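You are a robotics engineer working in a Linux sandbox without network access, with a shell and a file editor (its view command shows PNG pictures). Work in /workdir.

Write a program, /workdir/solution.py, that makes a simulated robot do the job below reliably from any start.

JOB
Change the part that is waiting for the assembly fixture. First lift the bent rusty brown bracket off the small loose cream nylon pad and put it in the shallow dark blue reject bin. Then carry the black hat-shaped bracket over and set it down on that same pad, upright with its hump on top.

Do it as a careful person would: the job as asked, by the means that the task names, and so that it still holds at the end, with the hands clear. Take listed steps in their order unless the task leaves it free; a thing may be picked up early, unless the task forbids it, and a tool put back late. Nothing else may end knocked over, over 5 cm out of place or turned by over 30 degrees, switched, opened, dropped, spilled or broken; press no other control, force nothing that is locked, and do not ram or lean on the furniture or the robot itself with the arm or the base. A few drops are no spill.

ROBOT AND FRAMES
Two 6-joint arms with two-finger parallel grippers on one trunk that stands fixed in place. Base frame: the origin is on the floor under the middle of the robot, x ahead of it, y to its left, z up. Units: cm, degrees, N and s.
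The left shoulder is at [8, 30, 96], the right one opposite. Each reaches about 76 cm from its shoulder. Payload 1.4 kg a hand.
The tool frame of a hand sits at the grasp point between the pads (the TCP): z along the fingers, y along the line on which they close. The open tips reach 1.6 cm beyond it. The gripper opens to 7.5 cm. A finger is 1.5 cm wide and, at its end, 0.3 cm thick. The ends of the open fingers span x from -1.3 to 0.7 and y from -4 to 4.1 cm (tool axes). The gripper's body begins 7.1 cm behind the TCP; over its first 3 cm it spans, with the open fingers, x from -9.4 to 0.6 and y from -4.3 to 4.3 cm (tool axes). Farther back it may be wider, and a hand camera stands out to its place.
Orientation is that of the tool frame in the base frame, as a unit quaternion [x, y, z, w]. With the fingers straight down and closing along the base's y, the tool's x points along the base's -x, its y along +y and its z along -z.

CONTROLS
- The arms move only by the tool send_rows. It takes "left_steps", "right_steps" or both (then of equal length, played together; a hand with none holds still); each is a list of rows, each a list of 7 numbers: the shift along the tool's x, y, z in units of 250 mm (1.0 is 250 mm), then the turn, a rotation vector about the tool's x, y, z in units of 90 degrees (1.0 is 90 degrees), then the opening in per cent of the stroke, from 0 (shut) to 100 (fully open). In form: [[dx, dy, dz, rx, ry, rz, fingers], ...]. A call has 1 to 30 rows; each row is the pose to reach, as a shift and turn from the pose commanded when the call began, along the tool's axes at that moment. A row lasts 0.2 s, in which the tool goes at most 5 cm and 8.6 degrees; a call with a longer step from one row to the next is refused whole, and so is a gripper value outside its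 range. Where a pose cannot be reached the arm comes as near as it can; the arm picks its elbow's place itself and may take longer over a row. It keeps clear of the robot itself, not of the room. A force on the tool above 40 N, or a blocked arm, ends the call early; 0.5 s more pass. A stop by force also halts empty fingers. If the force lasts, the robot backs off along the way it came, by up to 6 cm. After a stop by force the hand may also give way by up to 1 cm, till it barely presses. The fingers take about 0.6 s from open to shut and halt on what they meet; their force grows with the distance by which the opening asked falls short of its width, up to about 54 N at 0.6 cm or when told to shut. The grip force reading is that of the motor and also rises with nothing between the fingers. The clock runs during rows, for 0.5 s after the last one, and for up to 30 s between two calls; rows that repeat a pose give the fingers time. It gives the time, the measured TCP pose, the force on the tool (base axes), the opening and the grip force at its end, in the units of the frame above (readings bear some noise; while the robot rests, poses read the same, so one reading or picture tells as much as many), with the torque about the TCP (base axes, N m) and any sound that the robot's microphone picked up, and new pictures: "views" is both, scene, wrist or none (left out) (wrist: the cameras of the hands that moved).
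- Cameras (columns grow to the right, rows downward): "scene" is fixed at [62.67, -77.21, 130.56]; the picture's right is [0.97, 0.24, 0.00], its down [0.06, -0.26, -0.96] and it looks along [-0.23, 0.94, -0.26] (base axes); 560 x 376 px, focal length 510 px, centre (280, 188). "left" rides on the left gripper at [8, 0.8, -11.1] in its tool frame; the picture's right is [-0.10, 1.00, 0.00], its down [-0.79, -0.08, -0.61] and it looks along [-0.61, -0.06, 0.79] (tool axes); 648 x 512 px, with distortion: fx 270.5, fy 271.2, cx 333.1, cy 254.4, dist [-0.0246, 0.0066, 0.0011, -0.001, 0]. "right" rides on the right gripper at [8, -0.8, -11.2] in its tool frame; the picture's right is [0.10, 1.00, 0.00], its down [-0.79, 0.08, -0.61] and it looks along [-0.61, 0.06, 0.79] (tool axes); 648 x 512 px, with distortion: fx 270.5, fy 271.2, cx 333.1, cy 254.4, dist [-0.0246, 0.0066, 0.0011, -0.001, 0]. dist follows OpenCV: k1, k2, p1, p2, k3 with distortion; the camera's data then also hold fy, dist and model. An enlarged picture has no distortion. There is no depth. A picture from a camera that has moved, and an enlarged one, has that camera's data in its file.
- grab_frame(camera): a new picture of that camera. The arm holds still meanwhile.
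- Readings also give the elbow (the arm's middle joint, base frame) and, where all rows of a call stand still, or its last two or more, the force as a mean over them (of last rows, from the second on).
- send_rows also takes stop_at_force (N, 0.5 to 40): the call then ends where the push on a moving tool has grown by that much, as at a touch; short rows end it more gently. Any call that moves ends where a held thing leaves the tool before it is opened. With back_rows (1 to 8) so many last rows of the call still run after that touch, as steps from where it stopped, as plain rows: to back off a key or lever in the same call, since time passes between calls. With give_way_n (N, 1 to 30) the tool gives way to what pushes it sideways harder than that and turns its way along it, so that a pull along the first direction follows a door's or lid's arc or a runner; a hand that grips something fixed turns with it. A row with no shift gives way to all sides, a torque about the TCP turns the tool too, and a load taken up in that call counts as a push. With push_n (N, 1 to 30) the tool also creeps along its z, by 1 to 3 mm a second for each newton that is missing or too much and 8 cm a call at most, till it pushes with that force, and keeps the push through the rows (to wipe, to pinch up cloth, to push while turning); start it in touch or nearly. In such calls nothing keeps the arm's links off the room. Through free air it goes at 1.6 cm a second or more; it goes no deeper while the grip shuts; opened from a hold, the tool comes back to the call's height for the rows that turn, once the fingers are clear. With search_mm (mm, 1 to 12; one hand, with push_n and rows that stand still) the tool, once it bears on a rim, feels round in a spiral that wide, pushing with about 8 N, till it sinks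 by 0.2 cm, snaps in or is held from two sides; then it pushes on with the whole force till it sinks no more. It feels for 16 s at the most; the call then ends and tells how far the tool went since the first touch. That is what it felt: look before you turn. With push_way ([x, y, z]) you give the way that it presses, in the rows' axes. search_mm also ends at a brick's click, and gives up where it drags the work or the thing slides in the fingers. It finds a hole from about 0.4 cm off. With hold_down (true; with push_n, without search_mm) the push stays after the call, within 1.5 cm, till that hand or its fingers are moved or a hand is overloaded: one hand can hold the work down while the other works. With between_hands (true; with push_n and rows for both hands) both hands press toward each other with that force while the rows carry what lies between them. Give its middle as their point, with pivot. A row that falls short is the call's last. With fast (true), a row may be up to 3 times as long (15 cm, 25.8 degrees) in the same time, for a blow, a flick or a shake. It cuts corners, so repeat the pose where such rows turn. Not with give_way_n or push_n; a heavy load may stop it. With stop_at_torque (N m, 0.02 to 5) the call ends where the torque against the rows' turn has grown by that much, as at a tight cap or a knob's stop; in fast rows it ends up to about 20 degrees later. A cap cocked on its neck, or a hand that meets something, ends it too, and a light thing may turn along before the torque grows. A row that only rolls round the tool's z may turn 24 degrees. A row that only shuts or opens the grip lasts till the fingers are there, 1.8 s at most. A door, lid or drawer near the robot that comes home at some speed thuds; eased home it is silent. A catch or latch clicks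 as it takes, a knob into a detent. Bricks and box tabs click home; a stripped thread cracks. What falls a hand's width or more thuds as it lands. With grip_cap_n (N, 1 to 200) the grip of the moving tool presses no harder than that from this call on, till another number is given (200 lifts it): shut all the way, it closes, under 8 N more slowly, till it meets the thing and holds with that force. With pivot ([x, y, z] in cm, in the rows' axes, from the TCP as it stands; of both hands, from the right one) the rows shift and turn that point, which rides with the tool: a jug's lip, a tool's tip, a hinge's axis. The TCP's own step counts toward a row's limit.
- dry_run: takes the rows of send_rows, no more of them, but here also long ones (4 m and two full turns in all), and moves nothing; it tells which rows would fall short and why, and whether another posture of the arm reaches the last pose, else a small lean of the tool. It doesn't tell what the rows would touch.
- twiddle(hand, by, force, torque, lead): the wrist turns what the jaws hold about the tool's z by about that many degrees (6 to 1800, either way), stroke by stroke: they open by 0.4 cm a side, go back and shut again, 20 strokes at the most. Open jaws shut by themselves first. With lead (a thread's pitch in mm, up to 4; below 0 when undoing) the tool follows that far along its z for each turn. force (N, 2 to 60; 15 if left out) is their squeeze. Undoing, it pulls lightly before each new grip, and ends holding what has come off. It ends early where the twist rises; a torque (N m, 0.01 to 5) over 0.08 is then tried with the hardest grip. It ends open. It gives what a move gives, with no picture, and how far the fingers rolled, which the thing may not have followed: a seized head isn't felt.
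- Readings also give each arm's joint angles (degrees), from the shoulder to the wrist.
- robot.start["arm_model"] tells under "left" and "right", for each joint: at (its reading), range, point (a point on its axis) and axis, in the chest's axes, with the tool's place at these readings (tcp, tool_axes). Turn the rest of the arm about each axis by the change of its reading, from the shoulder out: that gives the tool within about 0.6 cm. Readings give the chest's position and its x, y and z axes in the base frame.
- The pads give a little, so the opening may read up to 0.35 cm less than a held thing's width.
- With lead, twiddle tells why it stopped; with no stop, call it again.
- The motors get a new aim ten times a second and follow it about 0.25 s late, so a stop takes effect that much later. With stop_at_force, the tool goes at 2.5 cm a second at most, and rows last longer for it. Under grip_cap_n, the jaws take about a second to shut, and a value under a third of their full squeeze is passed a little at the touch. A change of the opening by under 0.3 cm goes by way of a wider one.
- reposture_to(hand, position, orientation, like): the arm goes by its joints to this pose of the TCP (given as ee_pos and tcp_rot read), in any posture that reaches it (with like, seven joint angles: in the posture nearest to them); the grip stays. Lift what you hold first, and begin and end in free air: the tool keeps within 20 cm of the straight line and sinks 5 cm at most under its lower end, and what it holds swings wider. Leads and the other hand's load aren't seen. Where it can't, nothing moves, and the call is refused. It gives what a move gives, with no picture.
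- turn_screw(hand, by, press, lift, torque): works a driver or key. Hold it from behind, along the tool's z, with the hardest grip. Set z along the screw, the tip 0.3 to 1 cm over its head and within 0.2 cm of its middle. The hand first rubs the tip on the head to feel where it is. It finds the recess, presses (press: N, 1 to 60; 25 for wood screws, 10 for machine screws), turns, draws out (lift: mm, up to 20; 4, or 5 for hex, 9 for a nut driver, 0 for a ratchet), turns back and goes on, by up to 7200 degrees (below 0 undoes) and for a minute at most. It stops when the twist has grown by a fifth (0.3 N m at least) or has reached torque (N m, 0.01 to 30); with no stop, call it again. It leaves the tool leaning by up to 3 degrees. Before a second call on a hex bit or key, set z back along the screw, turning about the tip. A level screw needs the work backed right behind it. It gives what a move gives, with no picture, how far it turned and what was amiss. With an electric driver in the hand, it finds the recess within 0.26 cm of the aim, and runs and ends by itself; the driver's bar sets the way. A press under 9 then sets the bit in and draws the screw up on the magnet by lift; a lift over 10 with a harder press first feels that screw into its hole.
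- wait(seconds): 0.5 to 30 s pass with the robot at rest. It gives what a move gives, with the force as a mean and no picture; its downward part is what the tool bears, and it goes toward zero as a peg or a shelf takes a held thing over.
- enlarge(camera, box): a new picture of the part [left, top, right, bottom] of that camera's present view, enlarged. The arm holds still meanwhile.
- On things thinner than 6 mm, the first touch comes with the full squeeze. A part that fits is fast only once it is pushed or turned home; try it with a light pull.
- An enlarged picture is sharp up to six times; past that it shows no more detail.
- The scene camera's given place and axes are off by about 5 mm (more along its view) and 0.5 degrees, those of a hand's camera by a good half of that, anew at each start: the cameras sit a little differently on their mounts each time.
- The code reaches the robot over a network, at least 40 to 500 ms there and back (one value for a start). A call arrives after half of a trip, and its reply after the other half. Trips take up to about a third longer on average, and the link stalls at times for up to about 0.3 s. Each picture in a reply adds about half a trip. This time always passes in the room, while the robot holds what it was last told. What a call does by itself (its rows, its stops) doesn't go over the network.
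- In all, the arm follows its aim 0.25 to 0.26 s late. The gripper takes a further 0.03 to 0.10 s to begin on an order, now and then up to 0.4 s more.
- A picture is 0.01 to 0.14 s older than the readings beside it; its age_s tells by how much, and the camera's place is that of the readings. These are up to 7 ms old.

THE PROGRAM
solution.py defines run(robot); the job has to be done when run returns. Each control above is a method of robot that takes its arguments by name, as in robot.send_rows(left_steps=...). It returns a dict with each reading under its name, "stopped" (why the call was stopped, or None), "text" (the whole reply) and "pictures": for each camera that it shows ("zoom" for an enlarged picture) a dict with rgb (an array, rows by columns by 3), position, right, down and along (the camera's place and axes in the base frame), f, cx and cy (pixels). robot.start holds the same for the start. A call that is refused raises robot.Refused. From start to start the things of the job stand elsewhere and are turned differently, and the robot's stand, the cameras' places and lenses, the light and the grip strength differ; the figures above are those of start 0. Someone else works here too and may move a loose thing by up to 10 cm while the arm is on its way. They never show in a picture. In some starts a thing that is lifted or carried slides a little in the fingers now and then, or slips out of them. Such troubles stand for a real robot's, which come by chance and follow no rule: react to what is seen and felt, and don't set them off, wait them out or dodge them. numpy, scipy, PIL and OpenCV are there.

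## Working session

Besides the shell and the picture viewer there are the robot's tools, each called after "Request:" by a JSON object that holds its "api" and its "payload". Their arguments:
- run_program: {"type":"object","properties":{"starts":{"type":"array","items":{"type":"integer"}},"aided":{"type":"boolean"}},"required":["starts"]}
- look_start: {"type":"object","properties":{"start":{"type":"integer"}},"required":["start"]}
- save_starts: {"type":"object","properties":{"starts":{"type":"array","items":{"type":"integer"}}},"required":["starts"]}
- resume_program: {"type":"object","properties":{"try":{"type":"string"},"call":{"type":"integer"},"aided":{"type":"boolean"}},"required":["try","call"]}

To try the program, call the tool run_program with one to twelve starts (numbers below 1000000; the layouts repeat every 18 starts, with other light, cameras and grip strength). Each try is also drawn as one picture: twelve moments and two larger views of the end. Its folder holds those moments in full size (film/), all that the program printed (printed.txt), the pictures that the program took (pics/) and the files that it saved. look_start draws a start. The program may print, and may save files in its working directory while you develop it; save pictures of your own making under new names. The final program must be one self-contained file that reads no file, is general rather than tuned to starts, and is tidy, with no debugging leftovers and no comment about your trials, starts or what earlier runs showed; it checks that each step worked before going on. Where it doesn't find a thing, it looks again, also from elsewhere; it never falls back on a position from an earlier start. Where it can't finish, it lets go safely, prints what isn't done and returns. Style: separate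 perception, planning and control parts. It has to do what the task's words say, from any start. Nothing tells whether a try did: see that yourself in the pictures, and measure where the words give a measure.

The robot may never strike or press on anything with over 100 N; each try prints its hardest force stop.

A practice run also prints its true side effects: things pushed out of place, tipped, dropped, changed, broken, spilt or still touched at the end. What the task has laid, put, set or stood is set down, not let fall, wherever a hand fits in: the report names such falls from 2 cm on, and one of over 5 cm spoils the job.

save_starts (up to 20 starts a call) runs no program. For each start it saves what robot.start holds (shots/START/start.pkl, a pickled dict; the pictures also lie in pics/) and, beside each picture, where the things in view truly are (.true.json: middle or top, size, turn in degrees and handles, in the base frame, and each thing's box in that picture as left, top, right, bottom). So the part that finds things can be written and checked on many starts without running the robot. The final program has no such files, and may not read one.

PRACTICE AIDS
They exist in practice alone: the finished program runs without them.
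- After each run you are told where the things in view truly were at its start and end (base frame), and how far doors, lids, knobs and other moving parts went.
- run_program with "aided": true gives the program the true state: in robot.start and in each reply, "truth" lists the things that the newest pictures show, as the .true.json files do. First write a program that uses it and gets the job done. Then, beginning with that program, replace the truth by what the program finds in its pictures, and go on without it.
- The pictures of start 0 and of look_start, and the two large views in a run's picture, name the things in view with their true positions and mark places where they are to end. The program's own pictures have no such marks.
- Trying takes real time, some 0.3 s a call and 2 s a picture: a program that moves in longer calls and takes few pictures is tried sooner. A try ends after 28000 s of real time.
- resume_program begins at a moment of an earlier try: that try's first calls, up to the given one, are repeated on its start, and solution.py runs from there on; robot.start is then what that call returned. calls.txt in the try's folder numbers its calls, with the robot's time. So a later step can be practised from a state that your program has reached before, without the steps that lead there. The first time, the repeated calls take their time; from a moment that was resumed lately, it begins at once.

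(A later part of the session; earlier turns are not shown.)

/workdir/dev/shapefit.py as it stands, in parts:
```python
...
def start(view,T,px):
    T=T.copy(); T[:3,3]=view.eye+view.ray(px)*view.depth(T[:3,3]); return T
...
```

```bash
cd /workdir && cat dev/p2_fit.py dev/p3_search.py
```

```text
# ======================================================================================
# Perception
# ======================================================================================

Sighting = namedtuple("Sighting", "pose support seen")


class View:
    """An undistorted picture together with its camera."""

    def __init__(self, picture, frame=None):
        self.focal = np.array([picture["f"], picture.get("fy", picture["f"])], float)
        self.centre = np.array([picture["cx"], picture["cy"]], float) - 0.5
        rgb = np.ascontiguousarray(picture["rgb"], np.float32)
        if "dist" in picture:
            lens = np.diag([*self.focal, 1.0])
            lens[:2, 2] = self.centre
            rgb = cv2.undistort(rgb, lens, np.asarray(picture["dist"], float))
        self.rgb = cv2.GaussianBlur(rgb, (0, 0), 0.9)
        self.size = np.array(rgb.shape[1::-1])
        self.frame = camera_frame(picture) if frame is None else frame

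    @property
    def eye(self):
        return self.frame[:3, 3]

    def project(self, points):
        local = (np.asarray(points) - self.eye) @ self.frame[:3, :3]
        return local[..., :2] / np.maximum(local[..., 2:], 0.5) * self.focal + self.centre

    def ray(self, pixel):
        """Direction through a pixel, scaled to a depth of one."""
        return self.frame[:3, :3] @ np.append((np.asarray(pixel) - self.centre) / self.focal, 1)

    def depth(self, point):
        return max((point - self.eye) @ self.frame[:3, 2], 0.5)

    def scale(self, point):
        """Pixels per cm at a point."""
        return self.focal[0] / self.depth(point)

    def shows(self, pixels, border=2):
        return ((pixels >= border) & (pixels < self.size - 1 - border)).all(-1)

    def colours(self, pixels):
        return cv2.remap(self.rgb, pixels.astype(np.float32), None, cv2.INTER_LINEAR,
                         borderMode=cv2.BORDER_REPLICATE)


def camera_frame(picture):
    axes = np.column_stack([picture["right"], picture["down"], picture["along"]])
    return pose(Rotation.from_matrix(axes).as_matrix(), picture["position"])


def visible_edges(view, shape, frame, blockers=()):
    """The edge points that a view shows: places, pixels, picture normals and which lie on the outline.

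    On the outline the normal points into the body.
    """
    eye = apply(inverse(frame), [view.eye])[0]
    keep = ~shape.blocks(eye, shape.points)
    points = apply(frame, shape.points)
    keep &= view.shows(view.project(points))
    for other, place in blockers:
        local = apply(inverse(place), np.vstack([view.eye, points]))
        keep &= ~other.blocks(local[0], local[1:])
    local, tangents, points = shape.points[keep], shape.tangents[keep], points[keep]
    aside = unit(np.cross(tangents, local - eye))
    ahead, behind = (shape.face.blocks(eye, eye + 4 * (local + step * aside - eye)) for step in (0.06, -0.005))
    back, fore = (shape.face.blocks(eye, eye + 4 * (local + step * aside - eye)) for step in (-0.06, 0.005))
    aside[back & ~fore] *= -1
    pixels = view.project(points)
    along = unit(view.project(points + 0.05 * tangents @ frame[:3, :3].T) - pixels)
    inward = view.project(points + 0.05 * aside @ frame[:3, :3].T) - pixels
    normals = unit(inward - along * (inward * along).sum(1, keepdims=True))
    outline = (ahead & ~behind) | (back & ~fore)
    shown = outline | shape.sharp[keep]
    return points[shown], pixels[shown], normals[shown], outline[shown]


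def edge_candidates(view, pixels, normals, outline, reach, cue):
    """Along each normal: where the picture has edges (pixels from the point) and how marked they are (0 to 1)."""
    steps = np.arange(-reach - 2, reach + 3.0)
    lines = pixels[:, None] + normals[:, None] * steps[:, None]
    along = (normals[:, ::-1] * (1, -1))[:, None]
    colour = np.mean([view.colours(lines + k * along) for k in (-3, -1.5, 0, 1.5, 3)], axis=0)
    change = (colour[:, 2:] - colour[:, :-2]) / 2
    size = np.linalg.norm(change, axis=-1)
    before, here, after = size[:, :-2], size[:, 1:-1], size[:, 2:]
    peak = (here > before) & (here >= after)
    places = steps[2:-2] + peak * (after - before) / np.maximum(2 * (2 * here - before - after), 1e-6)
    relative = (change / (colour[:, 1:-1] + 25))[:, 1:-1]
    contrast = relative.mean(-1) ** 2 + 16 * relative.var(-1)
    strength = peak * contrast / (contrast + 0.03 ** 2)
    likeness = cue(colour[outline])
    strength[outline] *= np.clip(0.3 + 2.5 * (likeness[:, 4:] - likeness[:, :-4]), 0.15, 1)
    return places, strength


def fit_edges(view, shape, guess, spread, cue, blockers=(), slack=0.25):
    """Refine a pose until the model's edges lie on the picture's.

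    `spread` is how far each of the six coordinates may stray from the guess and `slack` how far (cm)
    an edge may be from where the guess puts it. The sighting tells which share of the outline
    is in view (seen) and which share of that has an edge under it (support).
    """
    frame, stiffness = guess, np.diag(1 / np.square(np.asarray(spread, float)))
    scale = view.scale(guess[:3, 3])
    finest = max(0.8, 0.025 * scale)
    for blur in np.geomspace(max(slack * scale, 2.0), finest, 7):
        points, pixels, normals, outline = visible_edges(view, shape, frame, blockers)
        if outline.sum() < 8:
            return Sighting(guess, 0.0, 0.0)
        places, strength = edge_candidates(view, pixels, normals, outline, int(3 * blur + 2), cue)
        slopes = np.stack([((view.project(points + 0.01 * axis) - pixels) * normals).sum(1) / 0.01
                           for axis in np.eye(3)], axis=1)
        slopes = np.hstack([slopes, np.radians(np.cross(points - frame[:3, 3], slopes))])
        strayed, step = offset(guess, frame), np.zeros(6)
        for _ in range(6):
            weights = strength * np.exp(-0.5 * ((places - (slopes @ step)[:, None]) / blur) ** 2)
            total = weights.sum(1)
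            targets = (weights * places).sum(1) / np.maximum(total, 1e-9)
            trust = total / (total + 0.3) * np.where(outline, 1.0, 0.5 * finest / blur) / blur ** 2
            step = np.linalg.solve((slopes.T * trust) @ slopes + stiffness,
                                   (slopes.T * trust) @ targets - stiffness @ strayed)
        frame = displaced(frame, step)
    matched = strength * (np.abs(places - (slopes @ step)[:, None]) < 1.8 * finest)
    whole = visible_edges(view, shape, frame)[3].sum()
    return Sighting(frame, matched.max(1)[outline].mean(), outline.sum() / max(whole, 1))


def rustiness(rgb):
    return 10 * (rgb[..., 0] - rgb[..., 1]) / (rgb[..., 0] + rgb[..., 1] + 20)


def blueness(rgb):
    return 8 * (rgb[..., 2] - rgb[..., 0]) / (rgb[..., 2] + rgb[..., 0] + 20)


def darkness(rgb):
    return -2.5 * np.log(rgb.max(-1) + 10)


def creaminess(rgb):
    return 2.5 * np.log(rgb[..., 1] + 10) + 12 * (rgb[..., 1] - rgb[..., 2]) / (rgb[..., 1] + rgb[..., 2] + 20)


# A kind of thing: its cue is the measure of colour that sets it off from the table, its rests are the
# ways it can lie, and it looks the same again after a turn by its period.
Kind = namedtuple("Kind", "name shape cue rests period")
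BRACKET_RESTS = (0, 180, 90, -90)
RUSTY = Kind("rusty bracket", bracket_shape(1.1, [-3.6]), rustiness, BRACKET_RESTS, 360)
HAT = Kind("hat bracket", bracket_shape(0.0, [-3.6, 3.6]), darkness, BRACKET_RESTS, 180)
PAD = Kind("pad", pad_shape(), creaminess, (0,), 180)
BIN = Kind("reject bin", bin_shape(), blueness, (0,), 180)


def lowest(kind, frame):
    return apply(frame, kind.shape.corners)[..., 2].min(-1)


def resting(kind, frame, height=TABLE_Z):
    """The pose raised or lowered until the thing touches a level surface."""
    return shift(z=height - lowest(kind, frame)) @ frame


def levelled(kind, frame, within):
    """The pose set exactly on the nearest of the thing's rests, if that is no more than `within` away."""
    up = max((frame[:3, :3] @ turn("x", rest)[2, :3] for rest in kind.rests), key=lambda axis: axis[2])
    angle = np.degrees(np.arccos(min(up[2], 1)))
    if angle > within:
        return frame
    return displaced(frame, np.append(np.zeros(3), unit(np.cross(up, (0, 0, 1))) * angle))


def likely_spots(view, kind, count, blockers=()):
    """The places on the table where a patch of the thing's colour and size stands out most."""
    radius, height = kind.shape.radius, -lowest(kind, np.eye(4))
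    grid = np.array(box(np.arange(26.0, 82), np.arange(-62.0, 72), [TABLE_Z + height + 0.4]))
    grid = grid[view.shows(view.project(grid), 4)]
    for other, place in blockers:
        local = apply(inverse(place), np.vstack([view.eye, grid]))
        grid = grid[~other.blocks(local[0], local[1:])]
    if not len(grid):
        return []
    circle = np.array([(np.cos(a), np.sin(a), 0) for a in np.radians(range(0, 360, 20))])
    rise = (unit((grid - view.eye) * (1, 1, 0)) @ circle.T)[..., None] * (0, 0, height)
    inner = kind.cue(view.colours(view.project(grid[:, None] + 0.25 * radius * circle)))
    outer = kind.cue(view.colours(view.project(grid[:, None] + 1.2 * radius * circle + rise)))
    score = np.clip(inner - np.percentile(outer, 65, axis=1)[:, None], -0.5, 2).mean(1)
    spots = []
    while len(spots) < count and score.max() > 0.25:
        spots.append(grid[score.argmax()])
        score[np.linalg.norm(grid - spots[-1], axis=1) < 1.1 * radius] = 0
    return spots


def match_outlines(view, kind, guesses, reach, blockers=()):
    """Slide each guess up to `reach` (cm) across the picture to where its outline matches best.

    Gives (score, pose) for each, the best first.
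    """
    middle = guesses[0][:3, 3]
    scale = view.scale(middle)
    zoom = 30 / (kind.shape.radius * scale)
    slide = int(reach * scale * zoom) + 1
    half = slide + 48
    corner = view.project(middle) - half / zoom
    smooth = cv2.GaussianBlur(view.rgb, (0, 0), max(0.5 / zoom - 0.4, 0.1))
    patch = cv2.warpAffine(smooth, np.column_stack([np.eye(2), -corner]) * zoom, (2 * half, 2 * half),
                           borderMode=cv2.BORDER_REPLICATE)
    down, across = np.gradient(cv2.GaussianBlur(kind.cue(patch), (0, 0), 0.7))
    strength, direction = np.tanh(np.hypot(across, down) / 0.25), np.arctan2(down, across)
    responses = np.array([strength * np.maximum(np.cos(direction - k * np.pi / 8), 0) ** 6 for k in range(16)])
    windows = np.lib.stride_tricks.sliding_window_view(responses, (2 * slide + 1,) * 2, axis=(1, 2))
    matches = []
    for guess in guesses:
        _, pixels, normals, outline = visible_edges(view, kind.shape, guess, blockers)
        cells = np.rint((pixels[outline] - corner) * zoom).astype(int) - slide
        cells, first = np.unique(np.clip(cells, 0, windows.shape[1] - 1), axis=0, return_index=True)
        if len(cells) < 8:
            continue
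        ways = np.rint(np.arctan2(*normals[outline][first].T[::-1]) * 8 / np.pi).astype(int) % 16
        scores = windows[ways, cells[:, 1], cells[:, 0]].mean(0)
        moved = (np.array(np.unravel_index(scores.argmax(), scores.shape))[::-1] - slide) / zoom
        place = view.eye + view.ray(view.project(guess[:3, 3]) + moved) * view.depth(guess[:3, 3])
        matches.append((scores.max(), pose(guess[:3, :3], place)))
    return sorted(matches, key=lambda match: -match[0])


def best_fit(view, kind, guesses, reach, spread, blockers=(), tries=3):
    """The best supported sighting that any of the guesses leads to."""
    best = Sighting(guesses[0], 0.0, 0.0)
    for _, start in match_outlines(view, kind, guesses, reach, blockers)[:tries]:
        found = fit_edges(view, kind.shape, start, spread, kind.cue, blockers, 0.045 * kind.shape.radius)
        best = max(best, found, key=lambda sighting: sighting.support)
    return best


def lying_at(kind, spot, step):
    """Poses of a thing at a spot of the table: on each of its rests, turned in steps."""
    attitudes = [turn("x", rest) for rest in kind.rests]
    if kind is RUSTY:
        attitudes.append(turn("y", -10))
    return [resting(kind, shift(*spot) @ turn("z", yaw) @ attitude)
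            for attitude in attitudes for yaw in range(0, kind.period, step)]


def ranked_spots(view, kind, blockers=()):
    """Likely spots in a wide picture, ordered by how well the thing's outline matches there."""
    ranked = []
    for spot in likely_spots(view, kind, 8, blockers):
        matches = match_outlines(view, kind, lying_at(kind, spot, 30), 0.5 * kind.shape.radius)
        if matches:
            score, frame = matches[0]
            sight = frame[:3, 3] - view.eye
            ranked.append((score, view.eye + sight * (resting(kind, frame)[2, 3] - view.eye[2]) / sight[2]))
    return [spot for _, spot in sorted(ranked, key=lambda item: -item[0])]


def identify(view, kind, spot, blockers=()):
    """Find how a thing lies near a spot, knowing nothing else about it."""
    sway = 10 if len(kind.rests) > 1 else 1
    spread = (1, 1, 1, sway, sway, 10)
    found = best_fit(view, kind, lying_at(kind, spot, 10), 0.6 * kind.shape.radius, spread, blockers, tries=8)
    return max(found, track(view, kind, found.pose, 0.5, blockers, sway), key=lambda sighting: sighting.support)


def track(view, kind, guess, reach, blockers=(), sway=5):
    """Find a thing that lies about as guessed, up to `reach` away."""
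    sight = guess[:3, 3] - view.eye
    stretch = unit(sight) * min(0.07 * np.linalg.norm(sight), 2.0)
    guesses = [displaced(guess, np.append(far * stretch, (0, 0, yaw))) for far in (0, -1, 1) for yaw in (0, -6, 6)]
    return best_fit(view, kind, guesses, reach, (1, 1, 1, sway, sway, 6), blockers)


def finger_offset(view, gap):
    """Where a view in the tool frame shows the fingers, against where they should be; None if unclear."""
    fingers = Kind("fingers", finger_shape(gap), darkness, (), 360)
    guesses = [shift(*view.frame[:3, 2] * far) for far in (0, -0.5, 0.5)]
    found = best_fit(view, fingers, guesses, 0.6, (0.3, 0.3, 0.3, 0.05, 0.05, 0.05))
    return found.pose if found.support > 0.5 else None
```

```bash
cd /workdir && cat dev/base.py dev/util.py dev/draw.py dev/tile.py dev/t1.py; cat solution.py | tail -120
```

```text
import numpy as np, cv2
from scipy.spatial.transform import Rotation as Rot
UP=np.array([0.,0,1])
def unit(v): 
    v=np.asarray(v,float); return v/np.linalg.norm(v,axis=-1,keepdims=True)
def pose(R=None,p=(0,0,0)):
    T=np.eye(4)
    if R is not None: T[:3,:3]=R
    T[:3,3]=p; return T
def turn(axis,deg): return Rot.from_euler(axis,deg,degrees=True).as_matrix()
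def inv(T): return pose(T[:3,:3].T,-T[:3,:3].T@T[:3,3])
def apply(T,P): return np.asarray(P)@T[:3,:3].T+T[:3,3]
DOWN=np.diag([-1.,1,-1])
def tool(heading,lean,p,roll=0): return pose(turn('z',heading)@turn('x',roll)@turn('y',-lean)@DOWN,p)
def reading(r,side): return pose(Rot.from_quat(r[side+'_tcp_rot']).as_matrix(),r[side+'_ee_pos'])
class Hand:
    def __init__(s,robot,side):
        s.robot,s.side=robot,side; s.r=robot.start; s.open=100
    @property
    def T(s): return reading(s.r,s.side)
    def move(s,T,opening=None,step=3.0,rot=6.0,hold=0,**kw):
        if opening is not None: s.open=opening
        D=inv(s.T)@T; rv=Rot.from_matrix(D[:3,:3]).as_rotvec(degrees=True)
        n=int(min(30-hold,max(1,np.ceil(np.linalg.norm(D[:3,3])/step),np.ceil(np.linalg.norm(rv)/rot))))
        rows=[[*(D[:3,3]/25*k/n),*(rv/90*k/n),s.open] for k in list(range(1,n+1))+[n]*hold]
        s.r=s.robot.send_rows(**{s.side+'_steps':[[float(x) for x in r] for r in rows]},**kw)
        E=s.T; e=E[:3,3]-T[:3,3]; er=Rot.from_matrix(E[:3,:3]@T[:3,:3].T).as_rotvec(degrees=True)
        log(s.side,'t',s.r['t'],'at',E[:3,3].round(2),'err',e.round(2),er.round(1),'F',s.r[s.side+'_wrist_force'],'gap',s.r[s.side+'_finger_gap'],s.r[s.side+'_grasp_force'],s.r['stopped'])
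        return s.r
    def grip(s,opening,n=4,**kw):
        s.open=opening
        s.r=s.robot.send_rows(**{s.side+'_steps':[[0,0,0,0,0,0,opening]]*n},**kw)
        log(s.side,'grip',s.r['t'],s.T[:3,3],s.r[s.side+'_finger_gap'],s.r[s.side+'_grasp_force'],'F',s.r[s.side+'_wrist_force'],s.r['stopped'])
        return s.r
def log(*a):
    with open('log.txt','a') as f: print(*a,file=f)
def proj(c,P):
    d=np.asarray(P,float)-c['position']; z=d@c['along']
    return np.stack([c['cx']+c['f']*(d@c['right'])/z,c['cy']+c.get('fy',c['f'])*(d@c['down'])/z],-1)
def zoom(robot,name,c,P,w):
    H,W=c['rgb'].shape[:2]; h=w*H/W; u,v=proj(c,P)
    l=int(np.clip(u-w/2,0,W-w)); t=int(np.clip(v-h/2,0,H-h))
    return robot.enlarge(camera=name,box=[l,t,int(l+w),int(t+h)])
def truth(r,key):
    for t in r.get('truth',[]):
        if key in t['name']: return t
import pickle
class Rec:
    def __init__(s,robot):
        s._r=robot; s.start=robot.start; s.Refused=robot.Refused; s.f=open('calls.pkl','wb'); s._save('start',{},robot.start)
    def _save(s,name,kw,r):
        r=dict(r); r['pictures']={k:{a:b for a,b in p.items() if a!='rgb'} for k,p in r.get('pictures',{}).items()}
        pickle.dump((name,kw,r),s.f); s.f.flush()
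    def __getattr__(s,name):
        def call(**kw):
            r=getattr(s._r,name)(**kw); s._save(name,kw,r); return r
        return call
import json,cv2,numpy as np,pickle,glob,os,sys
sys.path.insert(0,'/workdir/dev')
from tile import tile
def pic(path):
    c=json.load(open(path[:-4]+'.json'))
    c={k:(np.array(v) if isinstance(v,list) else v) for k,v in c.items()}
    c['rgb']=cv2.imread(path)[:,:,::-1].copy(); return c
def calls(run):
    out=[]
    with open(run+'/calls.pkl','rb') as f:
        while True:
            try: out.append(pickle.load(f))
            except EOFError: return out
import numpy as np, cv2
def overlay(S,view,items,gamma=.7,blockers=(),im=None):
    if im is None: im=(255*(np.clip(view.rgb[:,:,::-1],0,255)/255.)**gamma).astype(np.uint8).copy()
    for shape,T in items:
        p,px,n,o=S.visible_edges(view,shape,T,[i for i in items if i[0] is not shape]+list(blockers))
        for q,oo in zip(px,o): cv2.circle(im,tuple(int(round(x*16)) for x in q),14,(0,255,0) if oo else (0,200,255),-1,cv2.LINE_AA,4)
    return im
import sys,cv2,numpy as np
def tile(ims,n,out='dev/t.png',scale=1):
    ims=[cv2.imread(i) if isinstance(i,str) else i for i in ims]
    if scale!=1: ims=[cv2.resize(i,None,fx=scale,fy=scale,interpolation=cv2.INTER_AREA) for i in ims]
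    rows=[]
    for k in range(0,len(ims),n):
        r=ims[k:k+n]; h=max(i.shape[0] for i in r)
        rows.append(np.hstack([np.pad(i,((0,h-i.shape[0]),(0,0),(0,0))) for i in r]))
    w=max(r.shape[1] for r in rows)
    cv2.imwrite(out,np.vstack([np.pad(r,((0,0),(0,w-r.shape[1]),(0,0))) for r in rows]))
if __name__=='__main__': tile(sys.argv[3:],int(sys.argv[1]),scale=float(sys.argv[2]))
from util import *
from core import *
import time
np.set_printoptions(suppress=True,linewidth=200)
for i in range(18):
    v=View(pickle.load(open(f'shots/{i}/start.pkl','rb'))['pictures']['scene']); T=json.load(open(f'shots/{i}/pics/000_scene.true.json'))['things']
    out=[];t0=time.time()
    for k,key in ((RUSTY,'rusty'),(HAT,'hat'),(BIN,'bin')):
        c=[t for t in T if key in t['name']][0]['centre']
        sp=ranked_spots(v,k); d=[np.linalg.norm((s-c)[:2]) for s in sp]
        out.append(f'{key} {np.argmin(d)}/{len(d)} {min(d):.1f} first {d[0]:.1f}')
    print(i,' | '.join(out),round(time.time()-t0,1))
import numpy as np, cv2
from scipy.spatial.transform import Rotation as Rot
UP=np.array([0.,0,1])
def unit(v): 
    v=np.asarray(v,float); return v/np.linalg.norm(v,axis=-1,keepdims=True)
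def pose(R=None,p=(0,0,0)):
    T=np.eye(4)
    if R is not None: T[:3,:3]=R
    T[:3,3]=p; return T
def turn(axis,deg): return Rot.from_euler(axis,deg,degrees=True).as_matrix()
def inv(T): return pose(T[:3,:3].T,-T[:3,:3].T@T[:3,3])
def apply(T,P): return np.asarray(P)@T[:3,:3].T+T[:3,3]
DOWN=np.diag([-1.,1,-1])
def tool(heading,lean,p,roll=0): return pose(turn('z',heading)@turn('x',roll)@turn('y',-lean)@DOWN,p)
def reading(r,side): return pose(Rot.from_quat(r[side+'_tcp_rot']).as_matrix(),r[side+'_ee_pos'])
class Hand:
    def __init__(s,robot,side):
        s.robot,s.side=robot,side; s.r=robot.start; s.open=100
    @property
    def T(s): return reading(s.r,s.side)
    def move(s,T,opening=None,step=3.0,rot=6.0,hold=0,**kw):
        if opening is not None: s.open=opening
        D=inv(s.T)@T; rv=Rot.from_matrix(D[:3,:3]).as_rotvec(degrees=True)
        n=int(min(30-hold,max(1,np.ceil(np.linalg.norm(D[:3,3])/step),np.ceil(np.linalg.norm(rv)/rot))))
        rows=[[*(D[:3,3]/25*k/n),*(rv/90*k/n),s.open] for k in list(range(1,n+1))+[n]*hold]
        s.r=s.robot.send_rows(**{s.side+'_steps':[[float(x) for x in r] for r in rows]},**kw)
        E=s.T; e=E[:3,3]-T[:3,3]; er=Rot.from_matrix(E[:3,:3]@T[:3,:3].T).as_rotvec(degrees=True)
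        log(s.side,'t',s.r['t'],'at',E[:3,3].round(2),'err',e.round(2),er.round(1),'F',s.r[s.side+'_wrist_force'],'gap',s.r[s.side+'_finger_gap'],s.r[s.side+'_grasp_force'],s.r['stopped'])
        return s.r
    def grip(s,opening,n=4,**kw):
        s.open=opening
        s.r=s.robot.send_rows(**{s.side+'_steps':[[0,0,0,0,0,0,opening]]*n},**kw)
        log(s.side,'grip',s.r['t'],s.T[:3,3],s.r[s.side+'_finger_gap'],s.r[s.side+'_grasp_force'],'F',s.r[s.side+'_wrist_force'],s.r['stopped'])
        return s.r
def log(*a):
    with open('log.txt','a') as f: print(*a,file=f)
def proj(c,P):
    d=np.asarray(P,float)-c['position']; z=d@c['along']
    return np.stack([c['cx']+c['f']*(d@c['right'])/z,c['cy']+c.get('fy',c['f'])*(d@c['down'])/z],-1)
def zoom(robot,name,c,P,w):
    H,W=c['rgb'].shape[:2]; h=w*H/W; u,v=proj(c,P)
    l=int(np.clip(u-w/2,0,W-w)); t=int(np.clip(v-h/2,0,H-h))
    return robot.enlarge(camera=name,box=[l,t,int(l+w),int(t+h)])
def truth(r,key):
    for t in r.get('truth',[]):
        if key in t['name']: return t
import pickle
class Rec:
    def __init__(s,robot):
        s._r=robot; s.start=robot.start; s.Refused=robot.Refused; s.f=open('calls.pkl','wb'); s._save('start',{},robot.start)
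    def _save(s,name,kw,r):
        r=dict(r); r['pictures']={k:{a:b for a,b in p.items() if a!='rgb'} for k,p in r.get('pictures',{}).items()}
        pickle.dump((name,kw,r),s.f); s.f.flush()
    def __getattr__(s,name):
        def call(**kw):
            r=getattr(s._r,name)(**kw); s._save(name,kw,r); return r
        return call
def run(robot):
    robot=Rec(robot)
    sc=robot.start['pictures']['scene']
    R=Hand(robot,'right')
    def sz(w=150,o=[-3,0,-6]): return zoom(robot,'scene',sc,apply(R.T,o),w)
    p=R.T[:3,3]
    R.move(tool(0,10,[p[0],p[1],104]))
    for h in (-6,40,84,-96):
        R.move(tool(h,0,[42,-25,102])); sz()
    sz(300,[-3,0,-12])
    R.move(tool(0,0,[46,-30,98]))
    for o in (100,50,0):
        R.grip(o,views='wrist'); robot.enlarge(camera='right',box=[243,170,423,312])
    for P in ([58,-10,104],[58,-10,98],[58,-10,97],[58,-10,96.5],[58,-10,96],[58,-10,102],[40,-25,100]):
        R.move(tool(0,40,P))
        for k in range(4):
            r=robot.wait(seconds=.5); log('    ',r['t'],np.round(np.array(r['right_ee_pos'])-P,2),r['right_wrist_force'])
```

View /workdir/start0/pics/000_scene.png

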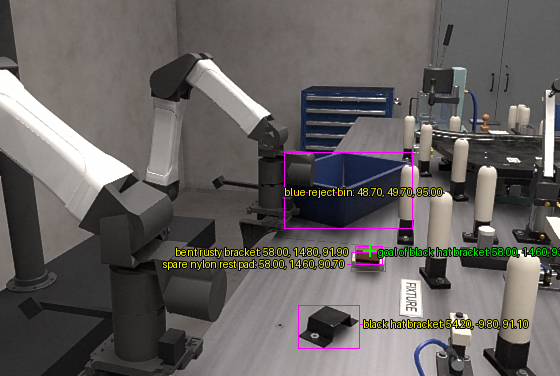

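```bash
cd /workdir && python3 -c "
import pickle,json,numpy as np
np.set_printoptions(suppress=True,linewidth=200)
s=pickle.load(open('shots/0/start.pkl','rb'))
print([k for k in s])
print(json.dumps(s['arm_model']))
for i in range(18):
    s=pickle.load(open(f'shots/{i}/start.pkl','rb'))
    T=json.load(open(f'shots/{i}/pics/000_scene.true.json'))['things']
    print(i,' | '.join(f\"{t['name'][:8]} {t['centre']} {t.get('yaw')}\" for t in T), 'L',s['left_ee_pos'],'R',s['right_ee_pos'],'cam',np.round(s['pictures']['scene']['position']))
print(json.load(open('shots/0/pics/000_scene.true.json')))
"; ls runs/*/ | head -60; cat runs/006_start5/log.txt | head -40
```

```text
['stopped', 'text', 't', 'left_ee_pos', 'left_tcp_rot', 'left_wrist_force', 'left_wrist_torque', 'left_finger_gap', 'left_grasp_force', 'left_joint angles', 'left_elbow', 'right_ee_pos', 'right_tcp_rot', 'right_wrist_force', 'right_wrist_torque', 'right_finger_gap', 'right_grasp_force', 'right_joint angles', 'right_elbow', 'chest position', 'chest axes', 'pictures', 'arm_model']
{"left": {"at": [0.31, 9.14, 0.0, 120.35, 50.11, 89.94, -0.2], "range": [[-148.0, 173.0], [-88.0, 118.0], [0.0, 0.0], [2.0, 175.0], [-88.0, 88.0], [2.0, 178.0], [-118.0, 118.0]], "point": [[6.0, 30.0, -4.09], [8.0, 29.99, 0.0], [8.0, 29.99, 0.0], [12.19, 29.96, 26.06], [34.92, 29.84, 15.12], [38.92, 29.82, 7.74], [34.99, 29.84, 4.19]], "axis": [[0.0, 0.0, -1.0], [0.0055, 1.0, 0.0], [0.0, 0.0, 0.0], [0.0055, 1.0, 0.0], [0.0055, 1.0, 0.0], [1.0, -0.0055, 0.007], [-0.007, 0.001, 1.0]], "slides": [false, false, false, false, false, false, false], "tcp": [30.69, 29.86, -8.94], "tool_axes": [[-0.9999, 0.0091, -0.007], [0.0091, 1.0, -0.0009], [0.007, -0.001, -1.0]]}, "right": {"at": [-0.15, 7.86, 0.0, 118.24, 53.07, 89.65, -0.29], "range":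 [[-148.0, 173.0], [-88.0, 118.0], [0.0, 0.0], [2.0, 175.0], [-88.0, 88.0], [2.0, 178.0], [-118.0, 118.0]], "point": [[6.0, -30.0, -4.09], [8.0, -30.0, 0.0], [8.0, -30.0, 0.0], [11.61, -30.01, 26.15], [34.94, -30.07, 16.56], [39.0, -30.09, 9.22], [35.1, -30.06, 5.64]], "axis": [[0.0, 0.0, 1.0], [0.0026, 1.0, 0.0], [0.0, 0.0, 0.0], [0.0026, 1.0, 0.0], [0.0026, 1.0, 0.0], [-0.9999, 0.0026, -0.0145], [0.0145, 0.0061, -0.9999]], "slides": [false, false, false, false, false, false, false], "tcp": [30.89, -29.99, -7.53], "tool_axes": [[-0.9999, -0.0024, -0.0145], [-0.0025, 1.0, 0.0061], [0.0145, 0.0061, -0.9999]]}}
0 bent rus [58.0, 14.8, 91.9] -90.0 | blue rej [48.7, 49.7, 95.0] -25.0 | black ha [54.2, -9.8, 91.1] 64.0 | spare ny [58.0, 14.6, 90.7] -90.0 L [30.7, 29.86, 87.06] R [30.89, -30.0, 88.45] cam [ 63. -77. 131.]
1 bent rus [58.0, 13.1, 91.9] -90.0 | blue rej [48.9, 42.3, 95.0] -18.0 | black ha [58.1, 2.2, 91.1] -10.0 | spare ny [58.0, 12.9, 90.7] -90.0 | fixture  [68.3, -44.0, 98.8] None L [23.67, 46.28, 103.44] R [30.82, -30.03, 88.43] cam [ 36. -73. 148.]
2 bent rus [63.0, -13.3, 91.9] -90.0 | blue rej [52.7, 15.2, 95.0] -11.0 | black ha [50.6, -19.0, 91.1] 58.0 | spare ny [63.0, -13.5, 90.7] -90.0 L [30.85, 30.07, 88.52] R [30.66, -30.18, 88.46] cam [ 89. -71. 131.]
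3 bent rus [68.0, -16.9, 91.9] -90.0 | blue rej [60.6, 13.2, 95.0] -9.0 | black ha [58.2, -23.9, 91.1] -89.0 | spare ny [68.0, -17.1, 90.7] -90.0 L [39.74, 29.97, 88.62] R [39.62, -29.97, 88.54] cam [138. -76. 149.]
4 bent rus [58.0, -5.0, 91.9] -90.0 | blue rej [49.2, 24.0, 95.0] 167.0 | black ha [51.0, -32.8, 91.1] -68.0 | spare ny [58.0, -5.2, 90.7] -90.0 L [29.06, 37.74, 88.87] R [30.73, -29.82, 88.3] cam [131. -10. 128.]
5 bent rus [53.0, -7.3, 91.9] -90.0 | blue rej [47.5, 17.0, 95.0] 7.0 | black ha [41.9, -16.5, 91.1] -96.0 | spare ny [53.0, -7.5, 90.7] -90.0 L [30.6, 29.98, 103.26] R [23.71, -46.12, 103.37] cam [123. -15. 137.]
6 bent rus [53.0, -6.1, 91.9] -90.0 | blue rej [43.3, 26.5, 95.0] -13.0 | black ha [41.7, -25.2, 91.1] -55.0 | spare ny [53.0, -6.3, 90.7] -90.0 L [30.62, 29.97, 103.32] R [23.71, -46.26, 103.49] cam [113.  50. 131.]
7 bent rus [58.0, -9.5, 91.9] -90.0 | blue rej [51.8, 15.2, 95.0] -132.0 | black ha [50.6, -31.3, 91.1] -157.0 | spare ny [58.0, -9.7, 90.7] -90.0 L [29.37, 37.59, 88.51] R [30.28, -30.13, 88.48] cam [133.  29. 129.]
8 bent rus [58.0, -0.3, 91.9] -90.0 | blue rej [49.6, 22.6, 95.0] -1.0 | black ha [50.5, -17.8, 91.1] 125.0 | spare ny [58.0, -0.5, 90.7] -90.0 | fixture  [68.3, -44.0, 98.8] None L [23.43, 46.02, 103.38] R [30.64, -30.0, 88.46] cam [158. -12. 154.]
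9 bent rus [63.0, -4.4, 91.9] -90.0 | blue rej [50.3, 35.3, 95.0] -179.0 | black ha [64.7, -27.5, 91.1] 0.0 | spare ny [63.0, -4.6, 90.7] -90.0 L [29.95, 24.61, 87.37] R [30.77, -30.05, 88.47] cam [139.   3. 132.]
10 bent rus [53.0, 9.4, 91.9] -90.0 | blue rej [45.8, 34.4, 95.0] -7.0 | black ha [41.1, -3.8, 91.1] -79.0 | spare ny [53.0, 9.2, 90.7] -90.0 | fixture  [63.3, -49.0, 98.8] None L [30.63, 30.17, 103.34] R [23.64, -46.26, 103.42] cam [123. -32. 142.]
11 bent rus [58.0, 0.3, 91.9] -90.0 | blue rej [46.7, 33.6, 95.0] 3.0 | black ha [48.3, -14.0, 91.1] -62.0 | spare ny [58.0, 0.1, 90.7] -90.0 L [23.52, 46.06, 103.4] R [30.75, -30.25, 88.47] cam [ 96. -60. 135.]
12 bent rus [53.0, -21.1, 91.9] -90.0 | blue rej [46.7, 8.5, 95.0] 8.0 | black ha [42.3, -43.7, 91.1] -27.0 | spare ny [53.0, -21.3, 90.7] -90.0 | fixture  [63.3, -49.0, 98.8] None | gun test [63.3, -59.0, 98.3] None L [30.57, 30.2, 103.34] R [23.73, -46.13, 103.38] cam [152.  36. 135.]
13 bent rus [63.0, -7.7, 91.9] -90.0 | blue rej [52.9, 30.2, 95.0] 16.0 | black ha [52.2, -9.5, 91.1] -53.0 | spare ny [63.0, -7.9, 90.7] -90.0 L [30.57, 30.11, 88.54] R [30.63, -30.04, 88.44] cam [125. -39. 128.]
14 bent rus [53.0, 5.0, 91.9] -90.0 | blue rej [46.8, 42.8, 95.0] -169.0 | black ha [42.7, -10.8, 91.1] 177.0 | spare ny [53.0, 4.8, 90.7] -90.0 L [30.66, 29.74, 103.23] R [24.22, -46.72, 103.43] cam [ 83. -79. 136.]
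15 bent rus [58.0, 1.6, 91.9] -90.0 | blue rej [46.9, 26.8, 95.0] -171.0 | black ha [53.2, -24.9, 91.1] 83.0 | spare ny [58.0, 1.4, 90.7] -90.0 L [23.75, 46.14, 103.43] R [30.24, -29.84, 88.44] cam [128.  22. 132.]
16 bent rus [53.0, -7.2, 91.9] -90.0 | blue rej [43.4, 24.4, 95.0] 8.0 | black ha [36.3, -19.8, 91.1] -14.0 | spare ny [53.0, -7.4, 90.7] -90.0 L [30.65, 30.09, 103.3] R [23.81, -46.11, 103.37] cam [ 76. -76. 144.]
17 bent rus [68.0, -16.6, 91.9] -90.0 | blue rej [57.8, 16.2, 95.0] 178.0 | black ha [59.8, -30.9, 91.1] 113.0 | spare ny [68.0, -16.8, 90.7] -90.0 L [30.67, 29.79, 88.59] R [39.91, -30.05, 88.48] cam [ 95.  71. 135.]
{'time_s': 0.0, 'things': [{'name': 'bent rusty bracket', 'centre': [58.0, 14.8, 91.9], 'size': [9.0, 4.4, 2.2], 'yaw': -90.0, 'tilt': 10, 'foot_top_z': [90.0, 93.8], 'box': [355, 246, 382, 264]}, {'name': 'blue reject bin', 'centre': [48.7, 49.7, 95.0], 'size': [21.0, 33.0, 10.0], 'yaw': -25.0, 'tilt': 0, 'foot_top_z': [90.0, 100.0], 'box': [284, 152, 412, 228]}, {'name': 'black hat bracket', 'centre': [54.2, -9.8, 91.1], 'size': [9.0, 4.4, 2.2], 'yaw': 64.0, 'tilt': 0, 'foot_top_z': [90.0, 92.2], 'box': [298, 305, 359, 348]}, {'name': 'spare nylon rest pad', 'centre': [58.0, 14.6, 90.7], 'size': [4.6, 6.0, 1.4], 'yaw': -90.0, 'tilt': 0, 'foot_top_z': [90.0, 91.4], 'box': [351, 252, 385, 271]}]}
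runs/002_start6/:
pics

runs/003_start13/:
calls.txt
film
film.png
pics
printed.txt
solution.py

runs/003_start5/:
calls.txt
film
film.png
pics
printed.txt
solution.py

runs/004_start16/:
calls.pkl
calls.txt
film
film.png
log.txt
pics
printed.txt
solution.py

runs/004_start5/:
calls.pkl
calls.txt
film
film.png
log.txt
pics
printed.txt
solution.py

runs/005_start16/:
calls.pkl
calls.txt
film
film.png
log.txt
pics
printed.txt
solution.py

runs/005_start6/:
calls.pkl
calls.txt
film
film.png
log.txt
pics
printed.txt
solution.py

runs/006_start5/:
right t 1.1 at [ 23.77 -46.18 104.04] err [ 0.06 -0.06  0.04] [-0.3  0.4 -0. ] F [3.1, -2.2, 2.9] gap 7.5 0.1 None
right t 3.7 at [ 38.6  -28.47 102.49] err [-3.4  -3.47  0.49] [ 0.4 -2.7  1.4] F [-4.5, -0.2, -2.7] gap 7.5 0.0 None
right t 5.3 at [ 39.09 -27.74 102.17] err [-2.91 -2.74  0.17] [  1.2  -1.9 -37.2] F [-5.4, -0.4, -2.2] gap 7.5 0.1 None
right t 7.5 at [ 39.82 -27.13 101.9 ] err [-2.18 -2.13 -0.1 ] [  1.6  -1.6 -58. ] F [0.1, 0.0, -1.1] gap 7.5 0.0 None
right t 9.5 at [ 40.06 -26.51 101.76] err [-1.94 -1.51 -0.24] [ -1.7  -2.1 102.8] F [-6.7, 0.8, -3.7] gap 7.5 0.0 None
right t 11.7 at [ 43.21 -28.61  99.6 ] err [-2.79  1.39  1.6 ] [ 0.  -1.3  2.7] F [-6.5, 1.2, -2.9] gap 7.5 0.1 None
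right grip 13.3 [ 43.22 -28.6   99.61] 7.5 0.1 F [-4.4, 0.1, -2.4] None
right grip 15.7 [ 43.35 -28.61  99.55] 3.8 0.1 F [-2.7, 0.1, -0.4] None
right grip 18.1 [ 43.33 -28.62  99.55] 0.0 39.5 F [-6.0, 0.1, -2.6] None
right t 21.4 at [ 57.9  -10.26 104.42] err [-0.1  -0.26  0.42] [ 0.2 -0.2  0.2] F [-3.5, -1.8, -0.8] gap 0.0 39.4 None
     22.7 [ 0.13 -0.15  0.07] [-3.1, -1.7, -0.8]
     24.0 [ 0.13 -0.15  0.08] [-3.0, -1.7, -0.6]
     25.3 [ 0.13 -0.14  0.08] [-3.5, -1.4, -0.2]
     26.6 [ 0.13 -0.14  0.09] [-2.8, -2.3, -0.9]
right t 28.0 at [ 58.3  -10.01  96.17] err [ 0.3  -0.01 -1.83] [-0.8  1.6 -0.1] F [0.4, -1.0, -1.7] gap 0.0 38.9 None
     29.2 [ 0.3  -0.02 -1.81] [5.0, 2.0, 1.0]
     30.6 [ 0.3  -0.01 -1.79] [4.6, 1.7, -0.9]
     32.0 [ 0.3  -0.01 -1.78] [3.7, 1.1, 0.5]
     33.3 [ 0.3  -0.02 -1.76] [5.1, 1.2, -0.3]
right t 34.3 at [58.04 -9.99 97.58] err [0.04 0.01 0.58] [ 0.1 -0.6  0. ] F [3.2, 0.9, 0.7] gap 0.0 39.7 None
     35.6 [0.04 0.02 0.58] [3.4, 2.2, 0.7]
     36.9 [0.03 0.03 0.59] [5.1, 1.0, 1.0]
     38.2 [0.03 0.03 0.59] [3.6, 1.8, 0.1]
     39.5 [0.03 0.04 0.6 ] [4.5, 1.1, -0.1]
right t 40.7 at [57.99 -9.93 96.92] err [-0.01  0.07  0.42] [ 0.3 -0.4 -0.2] F [-5.5, -4.0, -2.7] gap 0.0 39.5 None
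     41.9 [0.   0.06 0.45] [0.2, -0.4, -0.4]
     43.2 [0.   0.06 0.45] [1.3, -0.4, -0.4]
     44.5 [0.   0.06 0.45] [0.2, -0.8, -0.3]
     45.8 [0.   0.07 0.45] [0.3, -0.6, 0.1]
right t 47.0 at [ 57.87 -10.05  96.02] err [-0.13 -0.05  0.02] [-0.   0.1 -0.3] F [-8.2, -4.8, -3.2] gap 0.0 39.2 None
     48.3 [-0.13 -0.04  0.05] [-3.0, -1.1, -0.9]
     49.6 [-0.12 -0.04  0.06] [-2.8, -1.1, -1.5]
     50.9 [-0.12 -0.04  0.06] [-2.4, -1.4, -1.6]
     52.2 [-0.12 -0.04  0.07] [-2.7, -2.1, -1.3]
right t 53.5 at [ 57.98  -9.97 102.44] err [-0.02  0.03  0.44] [ 0.2 -0.9  0.2] F [-10.7, -5.6, -4.5] gap 0.0 39.6 None
     54.9 [-0.02  0.    0.46] [-4.5, -2.3, -2.6]
     56.2 [-0.02  0.01  0.46] [-4.5, -2.8, -1.8]
     57.5 [-0.02  0.01  0.46] [-4.6, -2.4, -2.0]
     58.8 [-0.02  0.02  0.47] [-3.9, -2.4, -2.2]
right t 61.2 at [ 40.24 -24.73  99.87] err [ 0.24  0.27 -0.13] [-0.1  0.5 -0.1] F [4.2, 2.3, 2.9] gap 0.0 39.2 None
```

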